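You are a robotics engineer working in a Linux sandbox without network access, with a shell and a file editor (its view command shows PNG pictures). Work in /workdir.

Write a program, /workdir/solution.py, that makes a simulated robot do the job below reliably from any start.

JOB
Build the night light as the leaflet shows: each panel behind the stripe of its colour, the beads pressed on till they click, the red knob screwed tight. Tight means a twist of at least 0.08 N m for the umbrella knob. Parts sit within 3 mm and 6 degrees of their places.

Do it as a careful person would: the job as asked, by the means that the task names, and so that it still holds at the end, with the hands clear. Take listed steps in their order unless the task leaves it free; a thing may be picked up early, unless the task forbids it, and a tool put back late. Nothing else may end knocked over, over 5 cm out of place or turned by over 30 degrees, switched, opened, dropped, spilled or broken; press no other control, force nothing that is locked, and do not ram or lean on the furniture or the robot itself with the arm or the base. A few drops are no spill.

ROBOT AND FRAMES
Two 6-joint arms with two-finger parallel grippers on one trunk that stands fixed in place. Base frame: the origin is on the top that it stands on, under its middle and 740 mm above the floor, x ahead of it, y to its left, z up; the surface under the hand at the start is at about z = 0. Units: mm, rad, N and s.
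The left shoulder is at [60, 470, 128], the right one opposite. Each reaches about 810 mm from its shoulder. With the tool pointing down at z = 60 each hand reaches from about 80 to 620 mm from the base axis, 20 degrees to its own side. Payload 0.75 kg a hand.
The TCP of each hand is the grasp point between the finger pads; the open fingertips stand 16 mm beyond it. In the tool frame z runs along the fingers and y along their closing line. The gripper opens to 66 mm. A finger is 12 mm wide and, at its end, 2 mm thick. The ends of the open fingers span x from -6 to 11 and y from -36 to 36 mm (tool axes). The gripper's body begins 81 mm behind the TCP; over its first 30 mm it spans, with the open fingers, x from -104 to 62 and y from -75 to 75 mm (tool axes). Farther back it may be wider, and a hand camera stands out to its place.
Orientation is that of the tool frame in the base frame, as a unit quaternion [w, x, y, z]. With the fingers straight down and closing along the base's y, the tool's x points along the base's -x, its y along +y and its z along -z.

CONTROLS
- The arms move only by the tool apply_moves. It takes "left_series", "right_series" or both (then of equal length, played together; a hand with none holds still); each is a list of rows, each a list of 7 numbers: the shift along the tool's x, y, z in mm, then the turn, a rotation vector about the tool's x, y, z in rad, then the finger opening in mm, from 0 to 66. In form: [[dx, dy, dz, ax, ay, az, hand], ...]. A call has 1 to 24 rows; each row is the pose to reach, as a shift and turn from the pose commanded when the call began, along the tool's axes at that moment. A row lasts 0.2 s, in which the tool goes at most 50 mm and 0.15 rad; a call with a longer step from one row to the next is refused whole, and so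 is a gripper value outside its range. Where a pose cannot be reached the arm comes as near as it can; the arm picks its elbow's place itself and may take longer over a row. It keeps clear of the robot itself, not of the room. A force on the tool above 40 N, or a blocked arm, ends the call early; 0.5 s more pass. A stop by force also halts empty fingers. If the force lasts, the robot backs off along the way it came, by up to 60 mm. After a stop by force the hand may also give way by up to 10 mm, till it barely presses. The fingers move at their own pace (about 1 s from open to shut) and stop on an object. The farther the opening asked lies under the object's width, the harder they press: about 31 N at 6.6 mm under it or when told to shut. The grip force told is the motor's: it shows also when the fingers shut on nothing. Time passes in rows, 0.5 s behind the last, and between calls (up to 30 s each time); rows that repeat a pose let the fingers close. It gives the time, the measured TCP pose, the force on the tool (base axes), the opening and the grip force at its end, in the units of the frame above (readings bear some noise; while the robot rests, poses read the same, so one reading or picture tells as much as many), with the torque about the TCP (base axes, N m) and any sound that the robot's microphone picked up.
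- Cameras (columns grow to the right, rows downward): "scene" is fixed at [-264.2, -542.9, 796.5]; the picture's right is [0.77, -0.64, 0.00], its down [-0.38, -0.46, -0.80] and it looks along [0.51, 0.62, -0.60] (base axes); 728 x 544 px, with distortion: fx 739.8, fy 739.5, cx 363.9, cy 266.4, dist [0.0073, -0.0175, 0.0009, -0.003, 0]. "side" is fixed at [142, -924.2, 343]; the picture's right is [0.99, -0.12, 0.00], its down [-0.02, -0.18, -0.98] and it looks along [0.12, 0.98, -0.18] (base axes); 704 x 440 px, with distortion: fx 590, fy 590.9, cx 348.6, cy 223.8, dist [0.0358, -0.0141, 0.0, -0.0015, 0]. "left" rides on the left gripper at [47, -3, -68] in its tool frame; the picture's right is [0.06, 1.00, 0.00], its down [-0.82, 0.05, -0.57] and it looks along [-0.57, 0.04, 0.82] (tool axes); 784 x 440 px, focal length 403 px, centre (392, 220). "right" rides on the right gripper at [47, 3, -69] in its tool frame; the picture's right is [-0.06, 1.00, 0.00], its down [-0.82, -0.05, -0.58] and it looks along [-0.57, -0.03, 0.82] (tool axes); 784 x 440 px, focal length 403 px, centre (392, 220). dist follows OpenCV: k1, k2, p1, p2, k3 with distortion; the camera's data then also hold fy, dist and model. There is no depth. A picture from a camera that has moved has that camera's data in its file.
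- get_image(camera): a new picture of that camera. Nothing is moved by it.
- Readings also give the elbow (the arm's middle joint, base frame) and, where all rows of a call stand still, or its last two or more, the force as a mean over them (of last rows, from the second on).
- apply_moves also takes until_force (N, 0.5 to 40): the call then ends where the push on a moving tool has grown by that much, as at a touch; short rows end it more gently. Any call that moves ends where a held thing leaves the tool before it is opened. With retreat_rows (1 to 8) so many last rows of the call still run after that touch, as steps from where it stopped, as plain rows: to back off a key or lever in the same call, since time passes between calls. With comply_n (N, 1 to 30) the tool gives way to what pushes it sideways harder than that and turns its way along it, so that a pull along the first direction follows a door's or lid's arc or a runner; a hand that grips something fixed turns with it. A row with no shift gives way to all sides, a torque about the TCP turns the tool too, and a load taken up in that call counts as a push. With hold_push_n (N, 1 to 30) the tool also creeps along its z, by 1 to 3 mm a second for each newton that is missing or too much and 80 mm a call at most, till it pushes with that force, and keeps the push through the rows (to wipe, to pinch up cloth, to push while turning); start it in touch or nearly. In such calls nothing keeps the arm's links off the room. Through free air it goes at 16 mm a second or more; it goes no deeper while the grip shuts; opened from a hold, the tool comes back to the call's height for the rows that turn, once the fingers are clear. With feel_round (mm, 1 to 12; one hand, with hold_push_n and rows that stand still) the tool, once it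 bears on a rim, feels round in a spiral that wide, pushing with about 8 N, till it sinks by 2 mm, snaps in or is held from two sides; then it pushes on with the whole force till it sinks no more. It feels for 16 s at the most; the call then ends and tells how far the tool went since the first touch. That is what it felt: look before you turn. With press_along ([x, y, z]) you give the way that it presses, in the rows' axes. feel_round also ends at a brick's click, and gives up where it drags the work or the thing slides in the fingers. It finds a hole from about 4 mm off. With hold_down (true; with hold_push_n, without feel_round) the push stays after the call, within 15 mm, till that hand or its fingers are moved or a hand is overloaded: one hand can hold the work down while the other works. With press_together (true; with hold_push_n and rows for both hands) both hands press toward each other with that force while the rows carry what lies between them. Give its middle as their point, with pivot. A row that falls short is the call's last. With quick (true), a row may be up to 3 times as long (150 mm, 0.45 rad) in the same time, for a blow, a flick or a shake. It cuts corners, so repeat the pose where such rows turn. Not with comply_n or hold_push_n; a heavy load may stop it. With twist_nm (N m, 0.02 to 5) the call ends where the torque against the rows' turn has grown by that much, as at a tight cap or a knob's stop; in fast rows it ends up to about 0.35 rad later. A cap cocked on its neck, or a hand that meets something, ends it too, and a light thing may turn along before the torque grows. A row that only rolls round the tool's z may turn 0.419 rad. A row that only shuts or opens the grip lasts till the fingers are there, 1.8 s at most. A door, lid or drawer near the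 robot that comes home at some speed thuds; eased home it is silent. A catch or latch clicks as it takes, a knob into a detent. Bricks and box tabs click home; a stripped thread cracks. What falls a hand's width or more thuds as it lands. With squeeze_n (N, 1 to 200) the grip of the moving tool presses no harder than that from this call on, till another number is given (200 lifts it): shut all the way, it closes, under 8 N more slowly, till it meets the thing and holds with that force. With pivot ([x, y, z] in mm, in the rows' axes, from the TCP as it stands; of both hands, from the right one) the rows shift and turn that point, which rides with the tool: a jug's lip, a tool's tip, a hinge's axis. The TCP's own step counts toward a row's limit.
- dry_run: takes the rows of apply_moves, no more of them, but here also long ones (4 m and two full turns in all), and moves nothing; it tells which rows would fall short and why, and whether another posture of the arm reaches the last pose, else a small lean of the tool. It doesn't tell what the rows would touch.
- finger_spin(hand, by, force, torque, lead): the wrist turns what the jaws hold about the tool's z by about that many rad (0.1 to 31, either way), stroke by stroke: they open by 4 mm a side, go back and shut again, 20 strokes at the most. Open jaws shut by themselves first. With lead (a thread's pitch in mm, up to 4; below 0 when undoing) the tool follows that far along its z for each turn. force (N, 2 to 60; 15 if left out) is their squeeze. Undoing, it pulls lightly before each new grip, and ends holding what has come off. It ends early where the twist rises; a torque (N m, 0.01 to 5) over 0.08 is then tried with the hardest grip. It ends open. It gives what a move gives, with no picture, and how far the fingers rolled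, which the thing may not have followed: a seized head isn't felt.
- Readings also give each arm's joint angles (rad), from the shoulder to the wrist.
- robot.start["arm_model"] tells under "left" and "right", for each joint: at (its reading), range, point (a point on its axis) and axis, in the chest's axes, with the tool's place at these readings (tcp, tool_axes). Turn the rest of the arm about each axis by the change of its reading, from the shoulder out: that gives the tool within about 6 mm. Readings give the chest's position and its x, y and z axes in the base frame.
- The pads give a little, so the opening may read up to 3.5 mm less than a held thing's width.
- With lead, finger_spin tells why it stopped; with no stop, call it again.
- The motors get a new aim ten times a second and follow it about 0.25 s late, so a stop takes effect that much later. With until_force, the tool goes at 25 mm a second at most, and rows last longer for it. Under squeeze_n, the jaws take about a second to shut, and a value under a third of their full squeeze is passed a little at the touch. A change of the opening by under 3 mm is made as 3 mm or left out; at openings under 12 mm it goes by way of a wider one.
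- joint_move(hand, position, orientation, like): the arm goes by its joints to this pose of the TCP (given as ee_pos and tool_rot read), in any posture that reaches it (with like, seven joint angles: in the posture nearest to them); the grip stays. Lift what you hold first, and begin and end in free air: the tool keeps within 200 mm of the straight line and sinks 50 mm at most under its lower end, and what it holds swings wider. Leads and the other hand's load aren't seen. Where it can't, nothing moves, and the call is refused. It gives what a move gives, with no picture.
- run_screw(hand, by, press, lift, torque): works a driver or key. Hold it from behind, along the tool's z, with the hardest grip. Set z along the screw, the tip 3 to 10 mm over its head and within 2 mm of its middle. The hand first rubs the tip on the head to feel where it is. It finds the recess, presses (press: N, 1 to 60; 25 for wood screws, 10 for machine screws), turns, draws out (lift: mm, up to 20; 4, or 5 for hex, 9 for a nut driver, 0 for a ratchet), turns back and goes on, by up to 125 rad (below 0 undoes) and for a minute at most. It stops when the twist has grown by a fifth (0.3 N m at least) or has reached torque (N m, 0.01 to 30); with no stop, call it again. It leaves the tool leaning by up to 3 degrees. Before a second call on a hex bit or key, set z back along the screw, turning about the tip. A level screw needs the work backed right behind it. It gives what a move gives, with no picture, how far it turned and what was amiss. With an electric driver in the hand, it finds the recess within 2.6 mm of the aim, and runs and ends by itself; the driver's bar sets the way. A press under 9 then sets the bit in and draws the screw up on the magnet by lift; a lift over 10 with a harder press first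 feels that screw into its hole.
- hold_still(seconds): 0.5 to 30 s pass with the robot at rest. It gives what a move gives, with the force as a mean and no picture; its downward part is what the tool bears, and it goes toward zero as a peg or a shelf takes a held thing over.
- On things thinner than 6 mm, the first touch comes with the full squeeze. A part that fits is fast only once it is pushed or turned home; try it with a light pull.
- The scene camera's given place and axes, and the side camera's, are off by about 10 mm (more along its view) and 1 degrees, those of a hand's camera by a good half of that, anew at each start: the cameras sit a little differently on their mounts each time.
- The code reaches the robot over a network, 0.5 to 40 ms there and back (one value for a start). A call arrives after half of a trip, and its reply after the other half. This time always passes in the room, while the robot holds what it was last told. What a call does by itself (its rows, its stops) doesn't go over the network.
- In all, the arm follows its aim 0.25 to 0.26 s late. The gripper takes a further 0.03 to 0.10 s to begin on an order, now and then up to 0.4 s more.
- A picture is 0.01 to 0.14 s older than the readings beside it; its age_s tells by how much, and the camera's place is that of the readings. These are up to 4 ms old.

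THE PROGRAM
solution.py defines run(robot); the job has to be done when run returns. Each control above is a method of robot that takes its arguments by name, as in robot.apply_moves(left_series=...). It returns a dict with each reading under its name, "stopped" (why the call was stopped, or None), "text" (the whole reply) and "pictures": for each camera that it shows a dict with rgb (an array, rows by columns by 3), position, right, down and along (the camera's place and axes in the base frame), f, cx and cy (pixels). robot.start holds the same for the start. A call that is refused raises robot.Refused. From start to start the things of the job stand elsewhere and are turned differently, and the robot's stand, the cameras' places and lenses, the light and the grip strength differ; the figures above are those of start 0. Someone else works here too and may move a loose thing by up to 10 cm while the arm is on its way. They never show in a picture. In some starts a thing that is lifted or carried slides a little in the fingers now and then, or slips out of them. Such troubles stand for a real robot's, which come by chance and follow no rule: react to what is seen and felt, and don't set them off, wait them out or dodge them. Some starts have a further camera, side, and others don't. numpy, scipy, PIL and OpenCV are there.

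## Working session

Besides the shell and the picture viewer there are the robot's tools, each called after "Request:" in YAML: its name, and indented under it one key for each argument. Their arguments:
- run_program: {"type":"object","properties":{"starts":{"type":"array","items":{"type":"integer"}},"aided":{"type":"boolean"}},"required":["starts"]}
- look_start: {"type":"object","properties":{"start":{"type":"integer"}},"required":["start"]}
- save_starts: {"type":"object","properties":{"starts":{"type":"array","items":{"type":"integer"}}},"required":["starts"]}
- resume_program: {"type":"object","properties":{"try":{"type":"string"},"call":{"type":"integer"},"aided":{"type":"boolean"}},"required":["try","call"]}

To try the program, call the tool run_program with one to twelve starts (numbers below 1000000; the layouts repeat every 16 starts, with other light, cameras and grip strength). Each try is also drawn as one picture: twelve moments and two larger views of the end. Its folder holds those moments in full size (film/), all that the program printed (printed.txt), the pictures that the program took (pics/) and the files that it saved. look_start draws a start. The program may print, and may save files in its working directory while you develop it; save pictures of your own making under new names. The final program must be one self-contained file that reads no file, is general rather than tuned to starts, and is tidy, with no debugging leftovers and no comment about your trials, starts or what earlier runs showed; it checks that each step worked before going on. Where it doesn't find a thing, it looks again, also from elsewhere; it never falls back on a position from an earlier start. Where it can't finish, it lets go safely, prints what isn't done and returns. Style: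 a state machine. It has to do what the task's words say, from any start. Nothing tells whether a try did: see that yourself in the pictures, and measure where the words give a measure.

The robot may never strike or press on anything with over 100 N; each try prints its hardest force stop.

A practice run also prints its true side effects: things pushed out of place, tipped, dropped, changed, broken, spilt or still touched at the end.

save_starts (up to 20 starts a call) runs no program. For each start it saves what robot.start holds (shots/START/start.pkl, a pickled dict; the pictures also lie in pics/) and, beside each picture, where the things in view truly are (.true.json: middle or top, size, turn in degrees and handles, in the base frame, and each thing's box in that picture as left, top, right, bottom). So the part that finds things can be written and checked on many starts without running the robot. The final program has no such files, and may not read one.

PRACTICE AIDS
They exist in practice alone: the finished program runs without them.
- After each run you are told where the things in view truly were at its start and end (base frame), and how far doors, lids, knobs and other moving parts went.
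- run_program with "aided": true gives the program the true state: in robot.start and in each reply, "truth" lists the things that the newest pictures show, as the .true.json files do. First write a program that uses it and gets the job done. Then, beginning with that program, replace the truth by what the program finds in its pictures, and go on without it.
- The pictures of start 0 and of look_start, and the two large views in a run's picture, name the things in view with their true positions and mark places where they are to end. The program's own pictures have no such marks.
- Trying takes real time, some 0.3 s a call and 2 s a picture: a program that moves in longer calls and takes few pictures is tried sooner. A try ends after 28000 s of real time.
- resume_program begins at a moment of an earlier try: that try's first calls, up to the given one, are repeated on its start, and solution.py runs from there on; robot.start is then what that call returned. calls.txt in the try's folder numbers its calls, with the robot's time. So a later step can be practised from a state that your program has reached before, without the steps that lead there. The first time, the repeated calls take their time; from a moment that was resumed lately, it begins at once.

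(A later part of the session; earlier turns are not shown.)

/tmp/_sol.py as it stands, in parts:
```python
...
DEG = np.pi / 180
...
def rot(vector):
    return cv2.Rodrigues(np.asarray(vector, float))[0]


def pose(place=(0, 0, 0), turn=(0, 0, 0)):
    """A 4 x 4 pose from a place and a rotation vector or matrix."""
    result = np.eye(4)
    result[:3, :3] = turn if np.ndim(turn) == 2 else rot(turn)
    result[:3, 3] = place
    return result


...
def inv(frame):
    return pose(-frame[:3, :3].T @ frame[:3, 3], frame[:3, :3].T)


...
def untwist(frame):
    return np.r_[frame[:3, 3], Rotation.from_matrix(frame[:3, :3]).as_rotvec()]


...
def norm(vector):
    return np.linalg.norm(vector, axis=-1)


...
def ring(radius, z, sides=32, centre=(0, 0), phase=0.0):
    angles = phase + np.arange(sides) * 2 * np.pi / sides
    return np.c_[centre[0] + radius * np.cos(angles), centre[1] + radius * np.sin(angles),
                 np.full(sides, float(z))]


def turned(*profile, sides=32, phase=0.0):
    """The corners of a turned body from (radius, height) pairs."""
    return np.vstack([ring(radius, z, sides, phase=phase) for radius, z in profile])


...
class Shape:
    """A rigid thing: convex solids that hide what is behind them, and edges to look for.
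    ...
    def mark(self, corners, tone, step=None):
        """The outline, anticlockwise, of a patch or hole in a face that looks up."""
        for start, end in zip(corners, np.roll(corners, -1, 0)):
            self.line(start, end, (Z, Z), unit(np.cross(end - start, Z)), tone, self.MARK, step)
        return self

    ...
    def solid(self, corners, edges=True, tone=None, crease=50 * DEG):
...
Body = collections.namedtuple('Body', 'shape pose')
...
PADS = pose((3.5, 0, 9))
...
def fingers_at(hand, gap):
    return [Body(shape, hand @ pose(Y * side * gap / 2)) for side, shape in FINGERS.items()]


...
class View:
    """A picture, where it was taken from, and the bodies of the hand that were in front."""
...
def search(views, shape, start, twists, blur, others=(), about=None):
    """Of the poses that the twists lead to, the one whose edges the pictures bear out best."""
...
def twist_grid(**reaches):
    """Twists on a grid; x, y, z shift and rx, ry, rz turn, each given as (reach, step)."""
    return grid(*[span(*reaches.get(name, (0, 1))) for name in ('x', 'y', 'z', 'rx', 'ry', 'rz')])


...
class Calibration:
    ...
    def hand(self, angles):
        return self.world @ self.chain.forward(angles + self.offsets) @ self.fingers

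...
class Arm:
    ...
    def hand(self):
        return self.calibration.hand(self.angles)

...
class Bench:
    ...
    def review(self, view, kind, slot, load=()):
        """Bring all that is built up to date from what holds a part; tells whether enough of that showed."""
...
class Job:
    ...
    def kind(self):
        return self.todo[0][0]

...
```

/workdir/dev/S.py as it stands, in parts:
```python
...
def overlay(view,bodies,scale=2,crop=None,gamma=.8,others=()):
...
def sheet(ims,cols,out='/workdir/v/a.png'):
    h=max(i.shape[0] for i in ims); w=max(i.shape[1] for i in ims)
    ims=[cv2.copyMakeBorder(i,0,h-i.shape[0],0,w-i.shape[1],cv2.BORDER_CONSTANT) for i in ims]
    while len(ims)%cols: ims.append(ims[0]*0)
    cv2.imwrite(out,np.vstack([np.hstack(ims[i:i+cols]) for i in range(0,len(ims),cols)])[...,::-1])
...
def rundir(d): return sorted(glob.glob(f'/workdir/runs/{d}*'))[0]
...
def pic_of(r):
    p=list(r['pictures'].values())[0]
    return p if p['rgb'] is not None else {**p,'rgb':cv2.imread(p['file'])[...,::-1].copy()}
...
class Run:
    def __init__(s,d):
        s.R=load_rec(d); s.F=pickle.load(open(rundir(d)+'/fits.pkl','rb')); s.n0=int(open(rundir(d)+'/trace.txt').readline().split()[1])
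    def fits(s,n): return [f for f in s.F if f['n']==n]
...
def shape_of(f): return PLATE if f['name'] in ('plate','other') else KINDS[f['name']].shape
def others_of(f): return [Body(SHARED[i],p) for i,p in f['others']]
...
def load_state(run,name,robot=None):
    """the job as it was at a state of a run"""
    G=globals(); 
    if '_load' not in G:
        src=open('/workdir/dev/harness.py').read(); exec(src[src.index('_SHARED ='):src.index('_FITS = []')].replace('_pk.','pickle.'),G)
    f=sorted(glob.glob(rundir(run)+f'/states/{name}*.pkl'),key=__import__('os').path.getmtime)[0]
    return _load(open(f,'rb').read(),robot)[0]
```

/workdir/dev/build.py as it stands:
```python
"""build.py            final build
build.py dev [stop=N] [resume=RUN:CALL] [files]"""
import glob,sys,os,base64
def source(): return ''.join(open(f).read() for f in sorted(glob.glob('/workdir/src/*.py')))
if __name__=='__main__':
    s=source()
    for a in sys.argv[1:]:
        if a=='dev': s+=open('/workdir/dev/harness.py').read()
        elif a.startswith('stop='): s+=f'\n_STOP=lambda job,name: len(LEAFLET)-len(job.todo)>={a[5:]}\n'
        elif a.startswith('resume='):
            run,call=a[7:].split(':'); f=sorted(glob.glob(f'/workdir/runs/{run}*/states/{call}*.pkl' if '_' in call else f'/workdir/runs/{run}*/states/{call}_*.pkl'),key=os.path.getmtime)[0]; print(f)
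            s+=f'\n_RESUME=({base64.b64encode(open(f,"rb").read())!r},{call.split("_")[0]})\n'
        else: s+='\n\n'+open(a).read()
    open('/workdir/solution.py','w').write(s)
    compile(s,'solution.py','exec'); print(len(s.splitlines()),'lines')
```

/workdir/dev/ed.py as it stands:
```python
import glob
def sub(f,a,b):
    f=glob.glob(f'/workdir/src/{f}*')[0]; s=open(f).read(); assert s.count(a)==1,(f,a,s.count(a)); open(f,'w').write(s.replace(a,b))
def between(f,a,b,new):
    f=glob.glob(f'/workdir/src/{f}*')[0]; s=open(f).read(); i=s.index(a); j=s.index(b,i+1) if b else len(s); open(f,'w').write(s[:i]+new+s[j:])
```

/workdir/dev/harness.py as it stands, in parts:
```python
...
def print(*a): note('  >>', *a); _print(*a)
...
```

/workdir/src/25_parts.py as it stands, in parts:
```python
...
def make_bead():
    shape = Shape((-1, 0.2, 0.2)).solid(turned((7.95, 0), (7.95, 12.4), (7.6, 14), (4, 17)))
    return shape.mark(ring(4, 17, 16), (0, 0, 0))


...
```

View /workdir/start0/pics/000_scene.png

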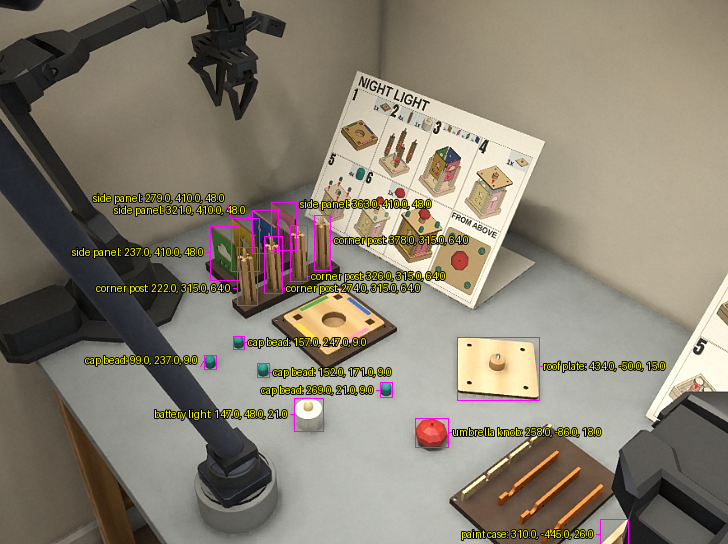

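```bash
cd /workdir/dev; python3 - <<'E'
from ed import *
sub('25','''    shape = Shape((-1, 0.2, 0.2)).solid(turned((7.95, 0), (7.95, 12.4), (7.6, 14), (4, 17)))
    return shape.mark(ring(4, 17, 16), (0, 0, 0))''','''    shape = Shape((-1, 0.2, 0.2)).solid(turned((7.95, 0), (7.95, 12.4), (7.63, 14), (4.1, 17.45)))
    return shape.mark(ring(4.1, 17.45, 16), (0, 0, 0))''')
s=open('/workdir/src/37_finder.py').read()
s+='''

def locate_held(view, shape, held, others):
    """Fit a part between the pads, all in the hand's frame: as it was, or swayed, or slid along its axis and turned."""
    def sway(start, slack):
        return fit([view], shape, start, [slack, 1, 3 * slack, 0.03, slack / 30, 0.03], others, (12, 8, 4, 2.5, 1.5), PADS)

    options = [(fit([view], shape, held, [0.05, 0.3, 0.05, 0.008, 0.001, 0.008], others, (2.5, 1.5), PADS), 0),
               (sway(held, 0.05), 0.04)]
    axes = pose(PADS[:3, 3], rot(Y * np.arctan2(-held[0, 2], -held[2, 2])))
    for slide, turn in ((4, 0.06), (14, 0.4)):
        if max(found.share for found, _ in options) < 0.85:
            start = search([view], shape, held, twist_grid(z=(slide, slide / 16), ry=(turn, turn / 12)), slide / 7 + 0.5, others, axes)
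            found = fit([view], shape, start, [0.3, 1, 0.5, 0.03, 0.02, 0.03], others, (6, 4, 2.5, 1.5), axes)
            change = untwist(inv(axes) @ found.pose @ inv(held) @ axes)
            options.append((found, 0.08 + 0.01 * norm(change[:3]) + 0.5 * abs(change[4])))
    return max(options, key=lambda option: option[0].share - option[1])[0]
'''
open('/workdir/src/37_finder.py','w').write(s)
E
cat > t32.py <<'E'
# offline: in-hand tracking on recorded pictures
from S import *
import S
plain=fit; LOG=[]
def fit(*a,**k):
    f=plain(*a,**k); LOG.append(f); return f
S.fit=fit
def six(t): return (np.r_[t[:3], t[3:] / DEG]).round(1)
for run in sys.argv[1:]:
    r=Run(run); T=open(rundir(run)+'/trace.txt').read().splitlines()
    states=[(int(l.split()[1]),l.split()[4]) for l in T if l.startswith('==')]
    held=None; print('#####',run); line=''
    for i,(n,s) in enumerate(states[:-1]):
        if s=='take': held=None
        for m in range(n+1,states[i+1][0]+1):
            F=[f for f in r.fits(m) if np.allclose(f['hand'],np.eye(4))]
            if not F: continue
            f=F[0]; v=View(pic_of(r.R[m][2]),f['camera'],f['hand'],fingers_at(f['hand'],f['gap']))
            if held is None: print(line); held=first=f['start']; line=f'{f["name"]} {m}:'
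            LOG.clear(); t=time.time(); g=locate_held(v,shape_of(f),held,others_of(f)); k=[x is g for x in LOG].index(True)
            line+=f' {g.share*100:.0f}' + ('' if k==0 else f'<{m} {s} k{k} was {LOG[0].share:.2f} {six(untwist(inv(PADS)@g.pose@inv(held)@PADS))}>')
            held=g.pose
    print(line)
E
(python3 t32.py 022_start39 022_start40 022_start41 > /tmp/a.txt &  python3 t32.py 022_start42 022_start43 022_start44 > /tmp/b.txt; wait); cat /tmp/a.txt /tmp/b.txt | cut -c1-420
```

```text
##### 022_start39

light 41: 86 83 77 83 78 77
post 67: 86 88 86 85 87 86 86
post 95: 87 88 87 87 89 85 88
post 123: 83 84 89 86 85 87
post 148: 88 87 86 87 86 87
blue panel 173: 98 99 90 95 94 97 96
green panel 200: 96 94 95 96 90 95 92 92 100
yellow panel 233: 87<233 take k1 was 0.80 [ 0.   0.1  0.1 -0.  -0.   0. ]> 90 90 87 91 92 88
pink panel 260: 86 93 93 90 88 88 88
roof 308: 83<308 take k1 was 0.75 [ 0.1  0.  -0.2  0.   0.  -0. ]> 86 78 79 77 80 76
bead 336: 95 95 95 95 91 95<348 insert k2 was 0.50 [-0.  -0.   0.  -1.2 -4.4 -0.1]> 84<350 insert k3 was 0.48 [  0.1   0.1   0.4   0.6 -21.1   0.2]> 95<354 line_up k2 was 0.78 [ 0.2 -0.  -0.3 -0.2  0.4 -0.1]> 90 82 85
bead 381: 70 74 96 93 91 98
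bead 413: 79<413 take k3 was 0.57 [-0.4  0.   0.3 -0.7 -0.5 -0. ]> 83 95 95 98 93 95
bead 448: 89 93 91<453 bring k1 was 0.87 [ 0.   0.   0.1  0.1 -0.  -0.1]> 87 85 93 96 98<465 insert k2 was 0.46 [-0.1  0.   0.3 -0.1 -5.1 -0. ]> 91 86 83 91<475 insert k2 was 0.80 [-0.1  0.   0.2 -0.  -2.3 -0. ]>
knob 496: 88 82 85 85 84 85
##### 022_start40

light 41: 83 80 76 79 80 76
post 66: 77<66 take k1 was 0.43 [-0.   0.2 -0.3  0.6  0.  -0.1]> 86 85 84 84 86
post 91: 82 82 83 85 88 86 88
post 118: 84 83<120 take k1 was 0.63 [ 0.   0.   0.2  0.1 -0.4 -0.2]> 87 89 85 85 88
post 146: 86 86<148 take k1 was 0.73 [ 0.   0.   0.1  0.2 -0.4 -0.1]> 88 92 87 82 82
blue panel 174: 97 96 99 98 97 98 96
green panel 202: 94 94 97 97 93 99 99 88
yellow panel 232: 93<232 take k1 was 0.88 [0.  0.3 0.1 0.1 0.  0.1]> 94 95 96 96 96 84
pink panel 259: 88 89 93 96 99 97 94
roof 286: 70<286 take k1 was 0.59 [-0.2  0.   0.1 -0.  -0.1 -0.1]> 73 76 76 76 75
bead 311: 95 98 98 98 98 98 95 74<327 insert k3 was 0.36 [  0.1   0.    0.5  -0.1 -23.6  -0. ]>
bead 352: 98<352 take k1 was 0.86 [ 0.   0.   0.3 -0.2  0.   0.1]> 98 91 93 93 95 93 95
##### 022_start41

light 42: 85 79 71 78 78 80 78
post 70: 81 83<72 take k1 was 0.77 [ 0.   0.   0.1  0.1 -0.3 -0. ]> 86 83 85 85 85 87
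post 101: 86 83<103 take k1 was 0.65 [ 0.   0.   0.1  0.4 -0.4 -0. ]> 87 84 82 79 84
post 129: 82<129 take k1 was 0.50 [-0.1  0.2 -0.2  0.3  0.   0. ]> 81<131 take k1 was 0.76 [-0.   0.   0.1  0.1 -0.3  0. ]> 82 80 81 86
post 154: 83 81<156 take k1 was 0.74 [ 0.  -0.   0.2  0.2 -0.3  0.1]> 85 84 84 86<166 insert k2 was 0.26 [ 0.  -0.  -0.   0.7 -0.8 -0. ]> 82
blue panel 181: 94 90 95 91 92 93 100
green panel 209: 90 89<211 take k1 was 0.61 [ 0.  -0.   0.1 -0.6  0.  -0. ]> 84 82 77 84 70
yellow panel 262: 90<262 take k1 was 0.71 [-0.  -0.4 -0.1  0.6 -0.   0. ]> 93 78 79 83 84 82 81<280 insert k2 was 0.65 [-0.1  0.1  0.1 -0.3 -0.5  0.1]> 91
pink panel 295: 82 92<297 take k1 was 0.81 [-0.  -0.  -0.1 -0.6  0.1 -0.1]> 85 84 81 76 81<309 insert k2 was 0.44 [-0.  -0.2  1.6 -0.1 -3.9  0.1]>
roof 323: 81<323 take k1 was 0.72 [-0.1  0.1 -0.5 -0.  -0.  -0.1]> 82 77 79 79 82 75
bead 351: 90<351 take k1 was 0.86 [0.  0.1 0.2 0.8 0.  0. ]> 93 83 86 86 83<363 insert k3 was 0.48 [-0.1  0.   0.5 -0.  -2.3 -0. ]> 87 72<367 insert k2 was 0.34 [ 0.  -0.  -0.8 -0.7 -1.  -0.1]>
bead 387: 75<387 take k3 was 0.61 [-0.5 -0.1  0.9  1.2 -0.3  0.2]> 80 87<392 bring k1 was 0.76 [ 0.   0.1  0.  -1.4  0.  -0.1]> 91 95<397 insert k2 was 0.76 [ 0.1 -0.  -0.1  0.1  0.8  0. ]> 93
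bead 419: 90<419 take k2 was 0.33 [-0.2  0.1  1.2  0.2  0.4  0.1]> 88 98 98 95 97
##### 022_start42

light 42: 80 78 73 81 79 75
post 67: 85<67 take k1 was 0.56 [-0.1 -0.1 -0.   0.7 -0.   0.1]> 84 83<72 bring k3 was 0.39 [-0.1 -0.   2.2 -0.7 -0.   0. ]> 84 82 85 82 86
post 98: 86<98 take k1 was 0.51 [-0.1  0.1  0.   0.7  0.   0.1]> 88 87 83 84 84 85
post 126: 85 89 89 88 86 88
post 151: 83 86 86 88 87 88 86
blue panel 183: 99 100<185 take k1 was 0.76 [ 0.  -0.   0.1 -0.6  0.1 -0.2]> 94<188 bring k2 was 0.34 [ 0.  -0.1  0.6  0.2  2.7 -0. ]> 88 91 94<195 insert k1 was 0.90 [-0.  0.  0. -0.  0. -0.]> 96
green panel 211: 99<211 take k1 was 0.94 [ 0.  -0.2  0.   0.2 -0.1  0. ]> 97 89<216 bring k2 was 0.34 [-0.4  0.   3.1 -0.4  4.2  0.1]> 92 88 96 88<225 insert k2 was 0.68 [-0.  -0.  -0.3  0.  -0.8  0.1]>
yellow panel 238: 91 97 91 84 88 92 93 94
pink panel 268: 87 90<270 take k1 was 0.64 [ 0.  -0.1  0.1 -0.7  0.  -0.1]> 89<273 bring k2 was 0.63 [ 0.  -0.1  0.4  0.3  2.7  0. ]> 92 93 90 80
roof 296: 79<296 take k3 was 0.32 [-0.6  0.1 -0.3  0.2 -0.1 -0. ]> 76 73 75 78 69
bead 321: 91<321 take k1 was 0.82 [ 0.   0.1  0.3 -0.2  0.   0.1]> 84 91 84 91 93
bead 354: 73<354 take k3 was 0.61 [-0.2  0.   0.7 -0.2 -0.3 -0. ]> 86 95 84 98 100 95
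bead 390: 91<390 take k2 was 0.32 [ 0.2  0.1  0.5 -0.3  0.  -0. ]> 96 91 85 85 89 89 87 80<409 insert k3 was 0.20 [ 0.1  0.1 -0.2 -0.8 -9.4 -0.1]>
bead 430: 74<430 take k3 was 0.63 [-0.5 -0.   0.6  1.8 -1.2  0.4]> 86<432 take k3 was 0.72 [-0.1  0.1  0.4 -0.9  1.3 -0.2]> 86 80 70 80<442 insert k1 was 0.74 [-0.  -0.1  0.   0.9 -0.  -0. ]> 82
knob 465: 84<465 take k1 was 0.73 [-0.2  0.2 -0.5 -0.4  0.  -0.4]> 81 84 83 79
##### 022_start43

light 41: 75 76 73<46 bring k2 was 0.25 [ 0.1 -0.   1.7  0.   0.6  0.4]> 71 72<51 insert k2 was 0.63 [ 0.2  0.  -0.4  0.  -0.3  0.3]> 76
post 66: 84<66 take k1 was 0.64 [-0.   0.1 -0.4 -0.5 -0.   0.1]> 89 85 81 84 82 81 82 85 82
post 102: 85<102 take k1 was 0.47 [ 0.  -0.1 -0.1 -0.7 -0.   0. ]> 85 84 84 82 83
post 127: 82<127 take k1 was 0.51 [-0.1 -0.1 -0.4 -0.2  0.   0.1]> 81 80 86 83 80
post 152: 83<152 take k1 was 0.39 [ 0.  -0.  -0.1 -1.  -0.  -0. ]> 82 85 83 85 80 83
blue panel 179: 93 96 97 96 95 95 94 93
green panel 216: 97 94 88 92<224 line_up k1 was 0.84 [-0.  -0.   0.1  0.   0.   0. ]> 90 91 84
yellow panel 243: 94 99 68 65 76<253 insert k3 was 0.66 [-0.1 -0.   0.2 -0.1  0.5  0. ]> 87<255 insert k2 was 0.68 [-0.1 -0.1  0.9 -0.2  1.6  0.1]> 88 100
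pink panel 272: 93 92 85 86 82 83 88<289 line_up k1 was 0.82 [-0.  -0.   0.1  0.   0.  -0. ]> 87 48 36 42<299 line_up k3 was 0.24 [ 0.   0.2  2.4 -0.4 -1.6  0.1]> 27 39<303 insert k1 was 0.29 [ 0.  -0.4  0.   1.5 -0.  -0.9]> 47<307 line_up k1 was 0.20 [ 0.  -0.8  0.1  0.3  0.   1.2]> 56 50 47 47 50 61<322 insert k1 was 0.56 [ 0.  -0.3  0.   0.5 -0.  -0.9]> 42<324 insert k2 was 0.28 [-0.1 -0.   3.  -0.7  1.4  0.2]> 67
##### 022_start44

light 43: 83 80 72 76 75 74
post 68: 75<68 take k1 was 0.50 [ 0.1  0.2 -0.1  0.5 -0.1 -0. ]> 79 89 83 85 87 89 88
post 100: 87<100 take k1 was 0.55 [ 0.   0.  -0.2  0.6 -0.  -0.1]> 85 87 86 83 88
post 125: 85 84 81 82 84 83 79 85
post 156: 86<156 take k1 was 0.80 [ 0.   0.1 -0.   0.3  0.   0. ]> 85 85 85 77 73 81 74 85 85
blue panel 192: 93 96 95 90 90 95 94
green panel 221: 85 91 87 82 77 93<233 insert k2 was 0.71 [-0.5 -0.   0.2  0.1 -0.   0. ]> 95 86 84
yellow panel 253: 98 95 91 95 92 96 96
pink panel 280: 92 90 94 91 91 93 88
roof 307: 76 81 83 77 79 82 81
bead 336: 88 95 93 95 95 90 90
bead 376: 91<376 take k2 was 0.58 [-0.1 -0.  -0.4 -0.1 -0.7  0. ]> 93 86 75 80 82 85<390 insert k2 was 0.52 [-0.1  0.1 -0.2  1.5  3.   0. ]> 80<392 insert k1 was 0.76 [-0.   0.1 -0.1  0.8  0.   0.1]> 78 78 78 76 73 78 80 82<415 line_up k3 was 0.73 [ 0.  -0.  -0.   0.2  0.4  0. ]> 79<417 insert k3 was 0.43 [-0.2  0.  -0.2  0.3  5.5 -0. ]> 67 76<423 line_up k1 was 0.72 [-0.   0.  -0.  -0.1  0.   0.2]> 72 74 72<431 inse
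bead 507: 70 89<509 take k1 was 0.69 [ 0.  -0.1  0.2  0.2 -0.  -0.1]> 77 98<515 line_up k2 was 0.84 [-0.2 -0.   0.3  0.  -0.8 -0.1]> 92 97 93 90 90 96 94 90 97 91
bead 565: 94 100 100 98 98 100 87
bead 647: 98<647 take k1 was 0.56 [-0.1  0.1 -0.3  0.9 -0.  -0. ]> 95 98 93<655 line_up k1 was 0.88 [-0.  -0.   0.   0.5 -0.  -0.1]> 100<658 line_up k1 was 0.95 [-0.   0.   0.  -0.3 -0.  -0.2]> 100 98 88 98 90
```

```bash
cd /workdir; awk '/^== 26[0-9] .*pink/{p=1} p{print} /^== 3[1-9][0-9]/{exit}' runs/022_start43/trace.txt | cut -c1-190 | head -120
```

```text
== 263 t=292 real=405 choose pink panel 3
== 263 t=292 real=405 approach pink panel 3
  move#264 travel x3 to [362.6 419.4 115. ] err [-1.07 -0.56  0.36 -0.16 -0.13 -0.08] F [-0.2 -0.2  2.7] gap 22.8
    fit#266 locate pink panel v1 s0.97 n68 [-0.06 -0.3  -0.16  0.17 -0.07  0.47]
== 266 t=297 real=409 take pink panel 3
  move#267 take x1 to [363.2 419.2  89.8] err [ 0.33  0.25  0.23 -0.11  0.1  -0.16] F [ 1.2 -0.6  2.5] gap 22.8
    fit#268 refit pink panel v1 s0.93 n76 [-0.11  0.1   0.14  0.04 -0.04  0.02]
  move#269 take x1 to [363.2 419.1  83.1] err [ 0.45  0.56  0.27 -0.14  0.01 -0.08] F [0.5 0.6 2.8] gap 22.8
    fit#270 refit pink panel v1 s0.90 n78 [0.16 0.05 0.34 0.   0.   0.03]
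    fit#272 check_load pink panel v1 s0.62 n69 [ 0.03  0.06  0.05  0.13  0.06 -0.01]
    fit#272 check_load pink panel v1 s0.93 n72 [-2.33 -0.57  3.43  1.71 -2.67  0.  ]
  move#273 get_clear x1 to [363.8 419.5 104.2] err [ 0.19  0.01 -0.09  0.01 -0.2  -0.03] F [ 0.6 -0.1 -4.6] gap 2.8
    fit#274 check_load pink panel v1 s0.45 n94 [ 0.02 -0.09 -0.   -0.02 -0.01  0.13]
    fit#274 check_load pink panel v1 s0.69 n99 [-0.64 -0.38  1.01  0.28 -0.84 -0.04]
== 274 t=301 real=415 bring pink panel 3
  move#275 travel x3 to [283.1 142.5 222.4] err [-0.64  0.84  0.29  0.07  0.22 -0.14] F [-3.3  4.6 -1.5] gap 2.8 off [ -0.97   0.91 121.23]
    fit#277 check_load pink panel v1 s0.72 n99 [ 0.04  0.04  0.05 -0.01  0.05 -0.06]
    fit#277 check_load pink panel v1 s0.66 n96 [ 0.02  0.16  0.16 -0.09  0.09  0.1 ]
    fit#277 check_load pink panel v2 s0.70 n198 [-0.   -0.    0.08 -0.    0.01 -0.05]
    fit#277 review other v1 s0.73 n220 [-0.06  0.07  0.07 -0.01 -0.06 -0.32]
== 277 t=309 real=421 line_up pink panel 3
  move#278 line_up x1 to [283.  141.9 198.5] err [0.67 0.59 0.11 0.06 0.01 0.08] F [-0.3 -0.3  1.1] gap 2.8 off [ 0.66  0.7  98.11]
  move#279 line_up x1 to [283.  141.9 193. ] err [ 0.8   0.67 -1.09  0.06  0.01  0.1 ] F [ 0.6 -0.3  2.6] gap 2.8 off [ 0.8   0.79 91.4 ]
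    fit#280 check_load pink panel v1 s0.70 n99 [ 0.04  0.03  0.03 -0.    0.04 -0.03]
    fit#280 check_load pink panel v1 s0.66 n97 [ 0.5   0.29 -0.7  -0.1   0.69  0.29]
    fit#280 check_load pink panel v3 s0.69 n294 [ 0.01  0.02  0.04 -0.01  0.04  0.  ]
    fit#280 review other v1 s0.80 n210 [ 0.11  0.64  0.46  0.78 -0.18  0.29]
  move#281 line_up x1 to [283.2 140.6 198.3] err [ 0.93  1.08 -1.15  0.07 -0.07 -0.21] F [-3.3  4.8 -3.7] gap 2.8 off [ 1.03  1.13 96.87]
  move#282 line_up x1 to [283.2 140.6 192.8] err [ 0.94 -0.32  0.65 -0.05 -0.07 -0.2 ] F [0.  0.2 3.1] gap 2.8 off [ 1.04 -0.44 93.17]
    fit#283 check_load pink panel v1 s0.70 n99 [ 0.04  0.04  0.03 -0.04  0.02  0.01]
    fit#283 check_load pink panel v1 s0.67 n97 [ 0.05  0.14  0.03 -0.1   0.04  0.14]
    fit#283 check_load pink panel v4 s0.67 n392 [ 0.03  0.04 -0.   -0.03  0.03  0.04]
    fit#283 review other v1 s0.61 n181 [-0.09  0.21 -0.14  0.12 -0.14 -0.15]
  move#284 line_up x1 to [283.  141.8 198.2] err [ 0.03 -0.26  1.27 -0.02 -0.03 -0.11] F [ 1.4 -0.9 -2.8] gap 2.8 off [ 0.07 -0.31 99.28]
  move#285 line_up x1 to [283.  141.8 192.7] err [-0.54 -0.47 -0.13  0.1   0.19 -0.09] F [ 0.2 -1.4  2.2] gap 2.8 off [-0.82 -0.34 92.32]
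    fit#286 check_load pink panel v1 s0.62 n99 [-0.    0.03  0.   -0.02 -0.    0.  ]
    fit#286 check_load pink panel v1 s0.73 n95 [-0.71 -0.08  1.15 -0.08 -0.96 -0.1 ]
    fit#286 review other v1 s0.64 n232 [ 0.01 -0.19  0.35  0.02 -0.1  -0.17]
  move#287 line_up x1 to [282.5 141.9 199.9] err [-1.35 -0.93  0.02 -0.04  0.04  0.14] F [-3.5  3.8 -2.3] gap 2.8 off [-1.4  -0.95 98.01]
  move#288 line_up x1 to [282.5 141.9 194.4] err [-1.01 -0.45 -1.48 -0.04  0.04  0.16] F [ 0.4 -0.5  2.5] gap 2.8 off [-1.07 -0.47 91.01]
    fit#289 check_load pink panel v1 s0.76 n93 [ 0.01  0.01  0.02 -0.01  0.01 -0.  ]
    fit#289 check_load pink panel v1 s0.84 n92 [-0.03 -0.01  0.1  -0.07 -0.02 -0.03]
    fit#289 review other v1 s0.61 n229 [ 0.06 -0.16 -0.11  0.01 -0.07 -0.03]
== 289 t=317 real=435 insert pink panel 3
  move#290 lower_to x1 to [282.6 141.8 186.6] err [-1.05  0.06 -0.03  0.03  0.02  0.23] F [0.6 0.2 1.8] gap 2.8 off [-1.08  0.17 84.96]
    fit#291 check_load pink panel v1 s0.78 n90 [-0.01  0.   -0.01  0.03 -0.02  0.02]
    fit#291 check_load pink panel v1 s0.82 n92 [-0.42 -0.11  0.68  0.03 -0.61 -0.1 ]
    fit#291 check_load pink panel v2 s0.82 n182 [-0.17 -0.05  0.27  0.02 -0.25 -0.04]
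    fit#291 review other v1 s0.54 n249 [ 0.03  0.08  0.04 -0.13 -0.01 -0.09]
  move#292 lower_to x1 to [282.5 141.8 171.8] err [ 6.13  0.96 10.32 -1.49 -1.12  0.79] F [ 4.7 -2.2 19.2] gap 2.9 off [ 7.81 -1.03 80.68]
    fit#293 check_load pink panel v1 s0.32 n84 [-0.04  0.09 -0.   -0.05 -0.03 -0.  ]
    fit#293 check_load pink panel v1 s0.49 n90 [ 0.63  0.2  -2.83 -0.08  0.92  0.93]
    fit#293 check_load pink panel v1 s0.54 n96 [-0.49 -0.31  0.74 -0.73  0.21  0.22]
    fit#293 review other v1 s0.72 n163 [-0.15 -0.17  0.3  -0.09 -0.23 -0.06]
  move#294 lower_to7 x1 to [278.9 143.  169.4] err [ 4.97  2.03 -5.15  0.26  0.44  0.6 ] F [ 4.4 -3.1  9.9] gap 2.9 off [ 4.35  2.59 64.7 ]
    fit#295 check_load pink panel v1 s0.24 n85 [ 0.01  0.01 -0.01 -0.07 -0.03  0.03]
    fit#295 check_load pink panel v1 s0.31 n78 [-1.41  0.91 -0.83 -0.84 -1.87 -0.08]
    fit#295 check_load pink panel v1 s0.42 n83 [-0.06  0.24 -0.13 -0.28  0.77  0.21]
    fit#295 review other v1 s0.37 n230 [-0.58  0.84  1.03  0.13  0.04  0.17]
  move#296 insert x1 to [283.7 144.7 188.8] err [ 1.6   1.28 -1.02 -0.17 -0.38  0.35] F [ 0.8 -0.8 -3.3] gap 2.8 off [-3.35  3.65 97.04]
== 296 t=323 real=447 line_up pink panel 3
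  move#297 line_up x1 to [270.4 143.1 184.2] err [ 0.14  1.03  4.14 -0.4  -0.15 -0.21] F [ 2.6 -5.5  5.9] gap 2.8 off [  0.31   0.45 102.23]
  move#298 line_up x1 to [270.4 143.1 178.7] err [ 2.47  0.04  9.22 -0.99 -0.95 -0.28] F [ 0.8 -0.5 15.4] gap 2.8 off [  3.6   -1.28 102.22]
    fit#299 check_load pink panel v1 s0.26 n96 [-0.   -0.02 -0.01  0.01 -0.02 -0.01]
    fit#299 check_load pink panel v1 s0.34 n87 [ 0.92 -0.03 -0.24  0.18  2.44 -0.36]
    fit#299 check_load pink panel v1 s0.32 n97 [ 0.74  0.19 -0.64 -0.51  0.39 -0.1 ]
    fit#299 review other v1 s0.71 n86 [-0.67  0.05  0.28 -0.04 -0.02 -0.18]
== 299 t=326 real=451 insert pink panel 3
  move#300 lower_to x1 to [271.7 141.9 171.2] err [ 6.62 -0.18 15.4  -1.67 -1.75 -0.41] F [ 1.4 -1.8 24.7] gap 2.9 off [  8.69  -2.38 101.32]
    fit#301 check_load pink panel v1 s0.33 n88 [ 0.   -0.08 -0.01  0.07  0.03 -0.04]
    fit#301 check_load pink panel v1 s0.35 n83 [ 1.1   0.27 -2.03 -0.43  0.39 -0.73]
    fit#301 check_load pink panel v1 s0.45 n88 [ 1.49  0.14 -0.84 -0.48 -0.07 -0.68]
    fit#301 review other v1 s0.79 n71 [ 0.21  0.09 -0.01  0.    0.03  0.06]
  !! 302 apply_moves None 
  move#302 lower_to7 x1 to [272.  142.  159.2] err [13.21  0.5  21.09 -2.29 -2.57  0.35] F [ 5.2 -1.7 33. ] gap 3.1 off [ 15.75  -1.58 107.5 ]
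    fit#303 check_load pink panel v1 s0.30 n90 [-0.   -0.07 -0.02 -0.04  0.    0.01]
    fit#303 check_load pink panel v1 s0.35 n81 [ 0.59 -0.02 -1.09  0.08  1.52 -0.25]
    fit#303 check_load pink panel v1 s0.41 n87 [ 0.76  0.13 -1.11 -0.1  -0.23 -0.09]
    fit#303 review other v1 s0.72 n79 [0.93 0.02 0.29 0.06 0.02 0.03]
  move#304 insert x1 to [285.5 142.4 173.1] err [ -0.7    2.04 -12.16   1.65   0.92   0.34] F [ 2.4 -2.6 -0.8] gap 2.8 off [13.72  3.27 85.28]
== 304 t=331 real=460 line_up pink panel 3
  move#305 line_up x1 to [276.6 140.9 176.2] err [ 2.04  0.99  0.13  0.07 -0.36  0.3 ] F [-0.2  4.7 -2.1] gap 2.8 off [ 2.42  1.19 98.28]
  move#306 line_up x1 to [276.6 140.9 170.7] err [ 2.17  1.38  0.64 -0.21 -0.13  0.74] F [ 2.6 -1.8  5.2] gap 2.8 off [ 2.33  1.47 93.2 ]
    fit#307 check_load pink panel v1 s0.22 n89 [ 0.02  0.03  0.02  0.01 -0.02 -0.02]
    fit#307 check_load pink panel v1 s0.25 n85 [-1.28  0.33 -0.23  0.62 -1.68  0.9 ]
    fit#307 check_load pink panel v1 s0.53 n45 [-0.28 -0.15 -0.73  0.4   0.56 -1.35]
    fit#307 review other v1 s0.69 n52 [-0.7  -0.11 -0.01 -0.05 -0.   -0.09]
  move#308 line_up x1 to [267.9 141.3 176.1] err [-0.74  0.23  1.28 -0.52  0.2   0.18] F [ 2.7 -5.5  3.3] gap 2.8 off [-0.95 -0.22 99.19]
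  move#309 line_up x1 to [267.9 141.3 170.6] err [ 1.52 -0.53  5.08 -0.44 -0.53 -0.15] F [-0.1  1.  11.1] gap 2.8 off [ 2.08 -1.08 97.88]
    fit#310 check_load pink panel v1 s0.53 n45 [-0.    0.05  0.01  0.04  0.   -0.03]
    fit#310 check_load pink panel v1 s0.67 n45 [-0.45  0.44 -0.07  0.23 -5.26 -1.78]
    fit#310 review other v1 s0.73 n107 [ 0.43  0.01  0.41  0.06  0.   -0.2 ]
  move#311 line_up x1 to [268.  140.7 176.3] err [ 0.75 -0.39 -0.16 -0.02 -0.15  0.36] F [-0.9  5.1 -1.1] gap 2.8 off [ 0.92 -0.21 97.92]
  move#312 line_up x1 to [268.  140.7 170.8] err [ 2.39 -1.59  4.34 -0.41 -0.37  0.01] F [ 1.5 -2.2 10.7] gap 2.8 off [ 2.79 -2.01 97.05]
    fit#313 check_load pink panel v1 s0.64 n45 [ 0.    0.01 -0.   -0.   -0.02 -0.02]
    fit#313 check_load pink panel v1 s0.65 n46 [ 0.73 -0.06  1.19  0.02 -0.57 -0.18]
    fit#313 check_load pink panel v2 s0.66 n90 [ 0.    0.01 -0.01 -0.01 -0.1  -0.06]
    fit#313 review other v1 s0.79 n100 [ 0.67  0.09  0.52  0.06 -0.   -0.07]
  move#314 line_up x1 to [267.5 140.8 176.4] err [ 0.91  1.18 -0.95 -0.01  0.    0.39] F [ 3.1 -5.9  0.7] gap 2.8 off [ 0.92  1.38 97.05]
  move#315 line_up x1 to [267.5 140.8 170.9] err [ 2.87  0.8   3.74 -0.2  -0.6   0.09] F [ 1.3 -2.5 11.5] gap 2.8 off [ 3.5   0.64 96.57]
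    fit#316 check_load pink panel v1 s0.64 n45 [ 0.    0.03  0.01  0.06  0.02 -0.03]
    fit#316 check_load pink panel v1 s0.72 n40 [-0.08 -0.15  0.7   0.62  0.26  0.8 ]
    fit#316 review other v1 s0.76 n84 [ 0.61  0.14  0.32  0.01 -0.   -0.04]
== 316 t=340 real=477 insert pink panel 3
```

```bash
cd /workdir/dev; cat > t33.py <<'E'
# offline: review overlay   t33.py run n ...
from S import *
import S
run=sys.argv[1]; r=Run(run)
T=open(rundir(run)+'/trace.txt').read().splitlines()
states=[(int(l.split()[1]),l.split()[4]) for l in T if l.startswith('==')]
plain=fit
def fit(*a,**k):
    global last,args
    last=plain(*a,**k); args=a; return last
ims=[]
for m in map(int,sys.argv[2:]):
    n,s=[x for x in states if x[0]<m][-1]
    job=load_state(run,f'{n}_{s}'); b=job.bench; F=r.fits(m)
    g=[f for f in F if not np.allclose(f['hand'],np.eye(4))][0]; v=View(pic_of(r.R[m][2]),g['camera'],g['hand'],fingers_at(g['hand'],g['gap']))
    load=[] if job.held is None else [Body(job.kind.shape,v.hand@job.held)]
    ok=b.review(v,*job.todo[0],load); print(m,s,job.kind.name,ok,last.share,last.count)
    ims.append(overlay(v,[(args[1],last.pose,args[4])],2,(0,0,784,440) if len(sys.argv)<4 else (190,0,590,440)))
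sheet(ims,2)
E
python3 t33.py 022_start43 277 286
```

```text
Traceback (most recent call last):
  File "/workdir/dev/t33.py", line 17, in <module>
    ok=b.review(v,*job.todo[0],load); print(m,s,job.kind.name,ok,last.share,last.count)
                                                                 ^^^^
NameError: name 'last' is not defined. Did you mean: 'list'?
```

View /workdir/v/a.png

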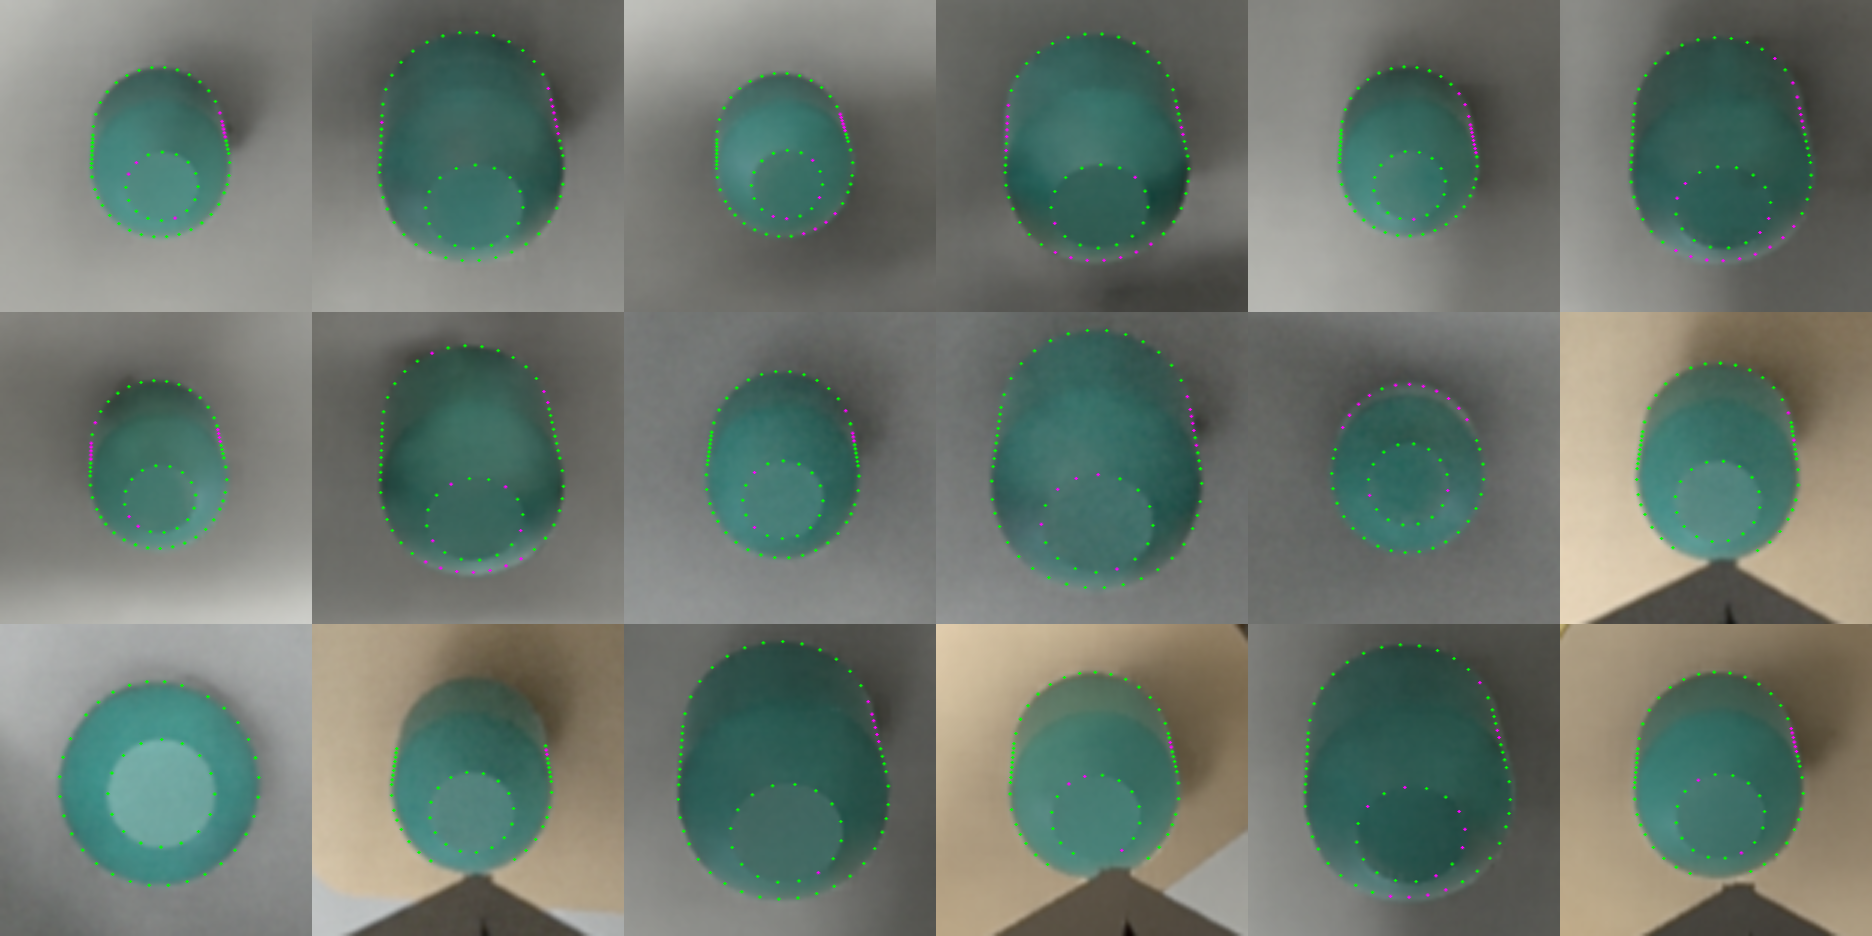

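```bash
cd /workdir/dev; sed -i 's/^ims=\[\]/S.fit=fit; ims=[]/' t33.py; python3 t33.py 022_start43 277 286
```

```text
277 bring pink panel True 0.7318181818181818 220
286 line_up pink panel True 0.6578947368421053 228
```

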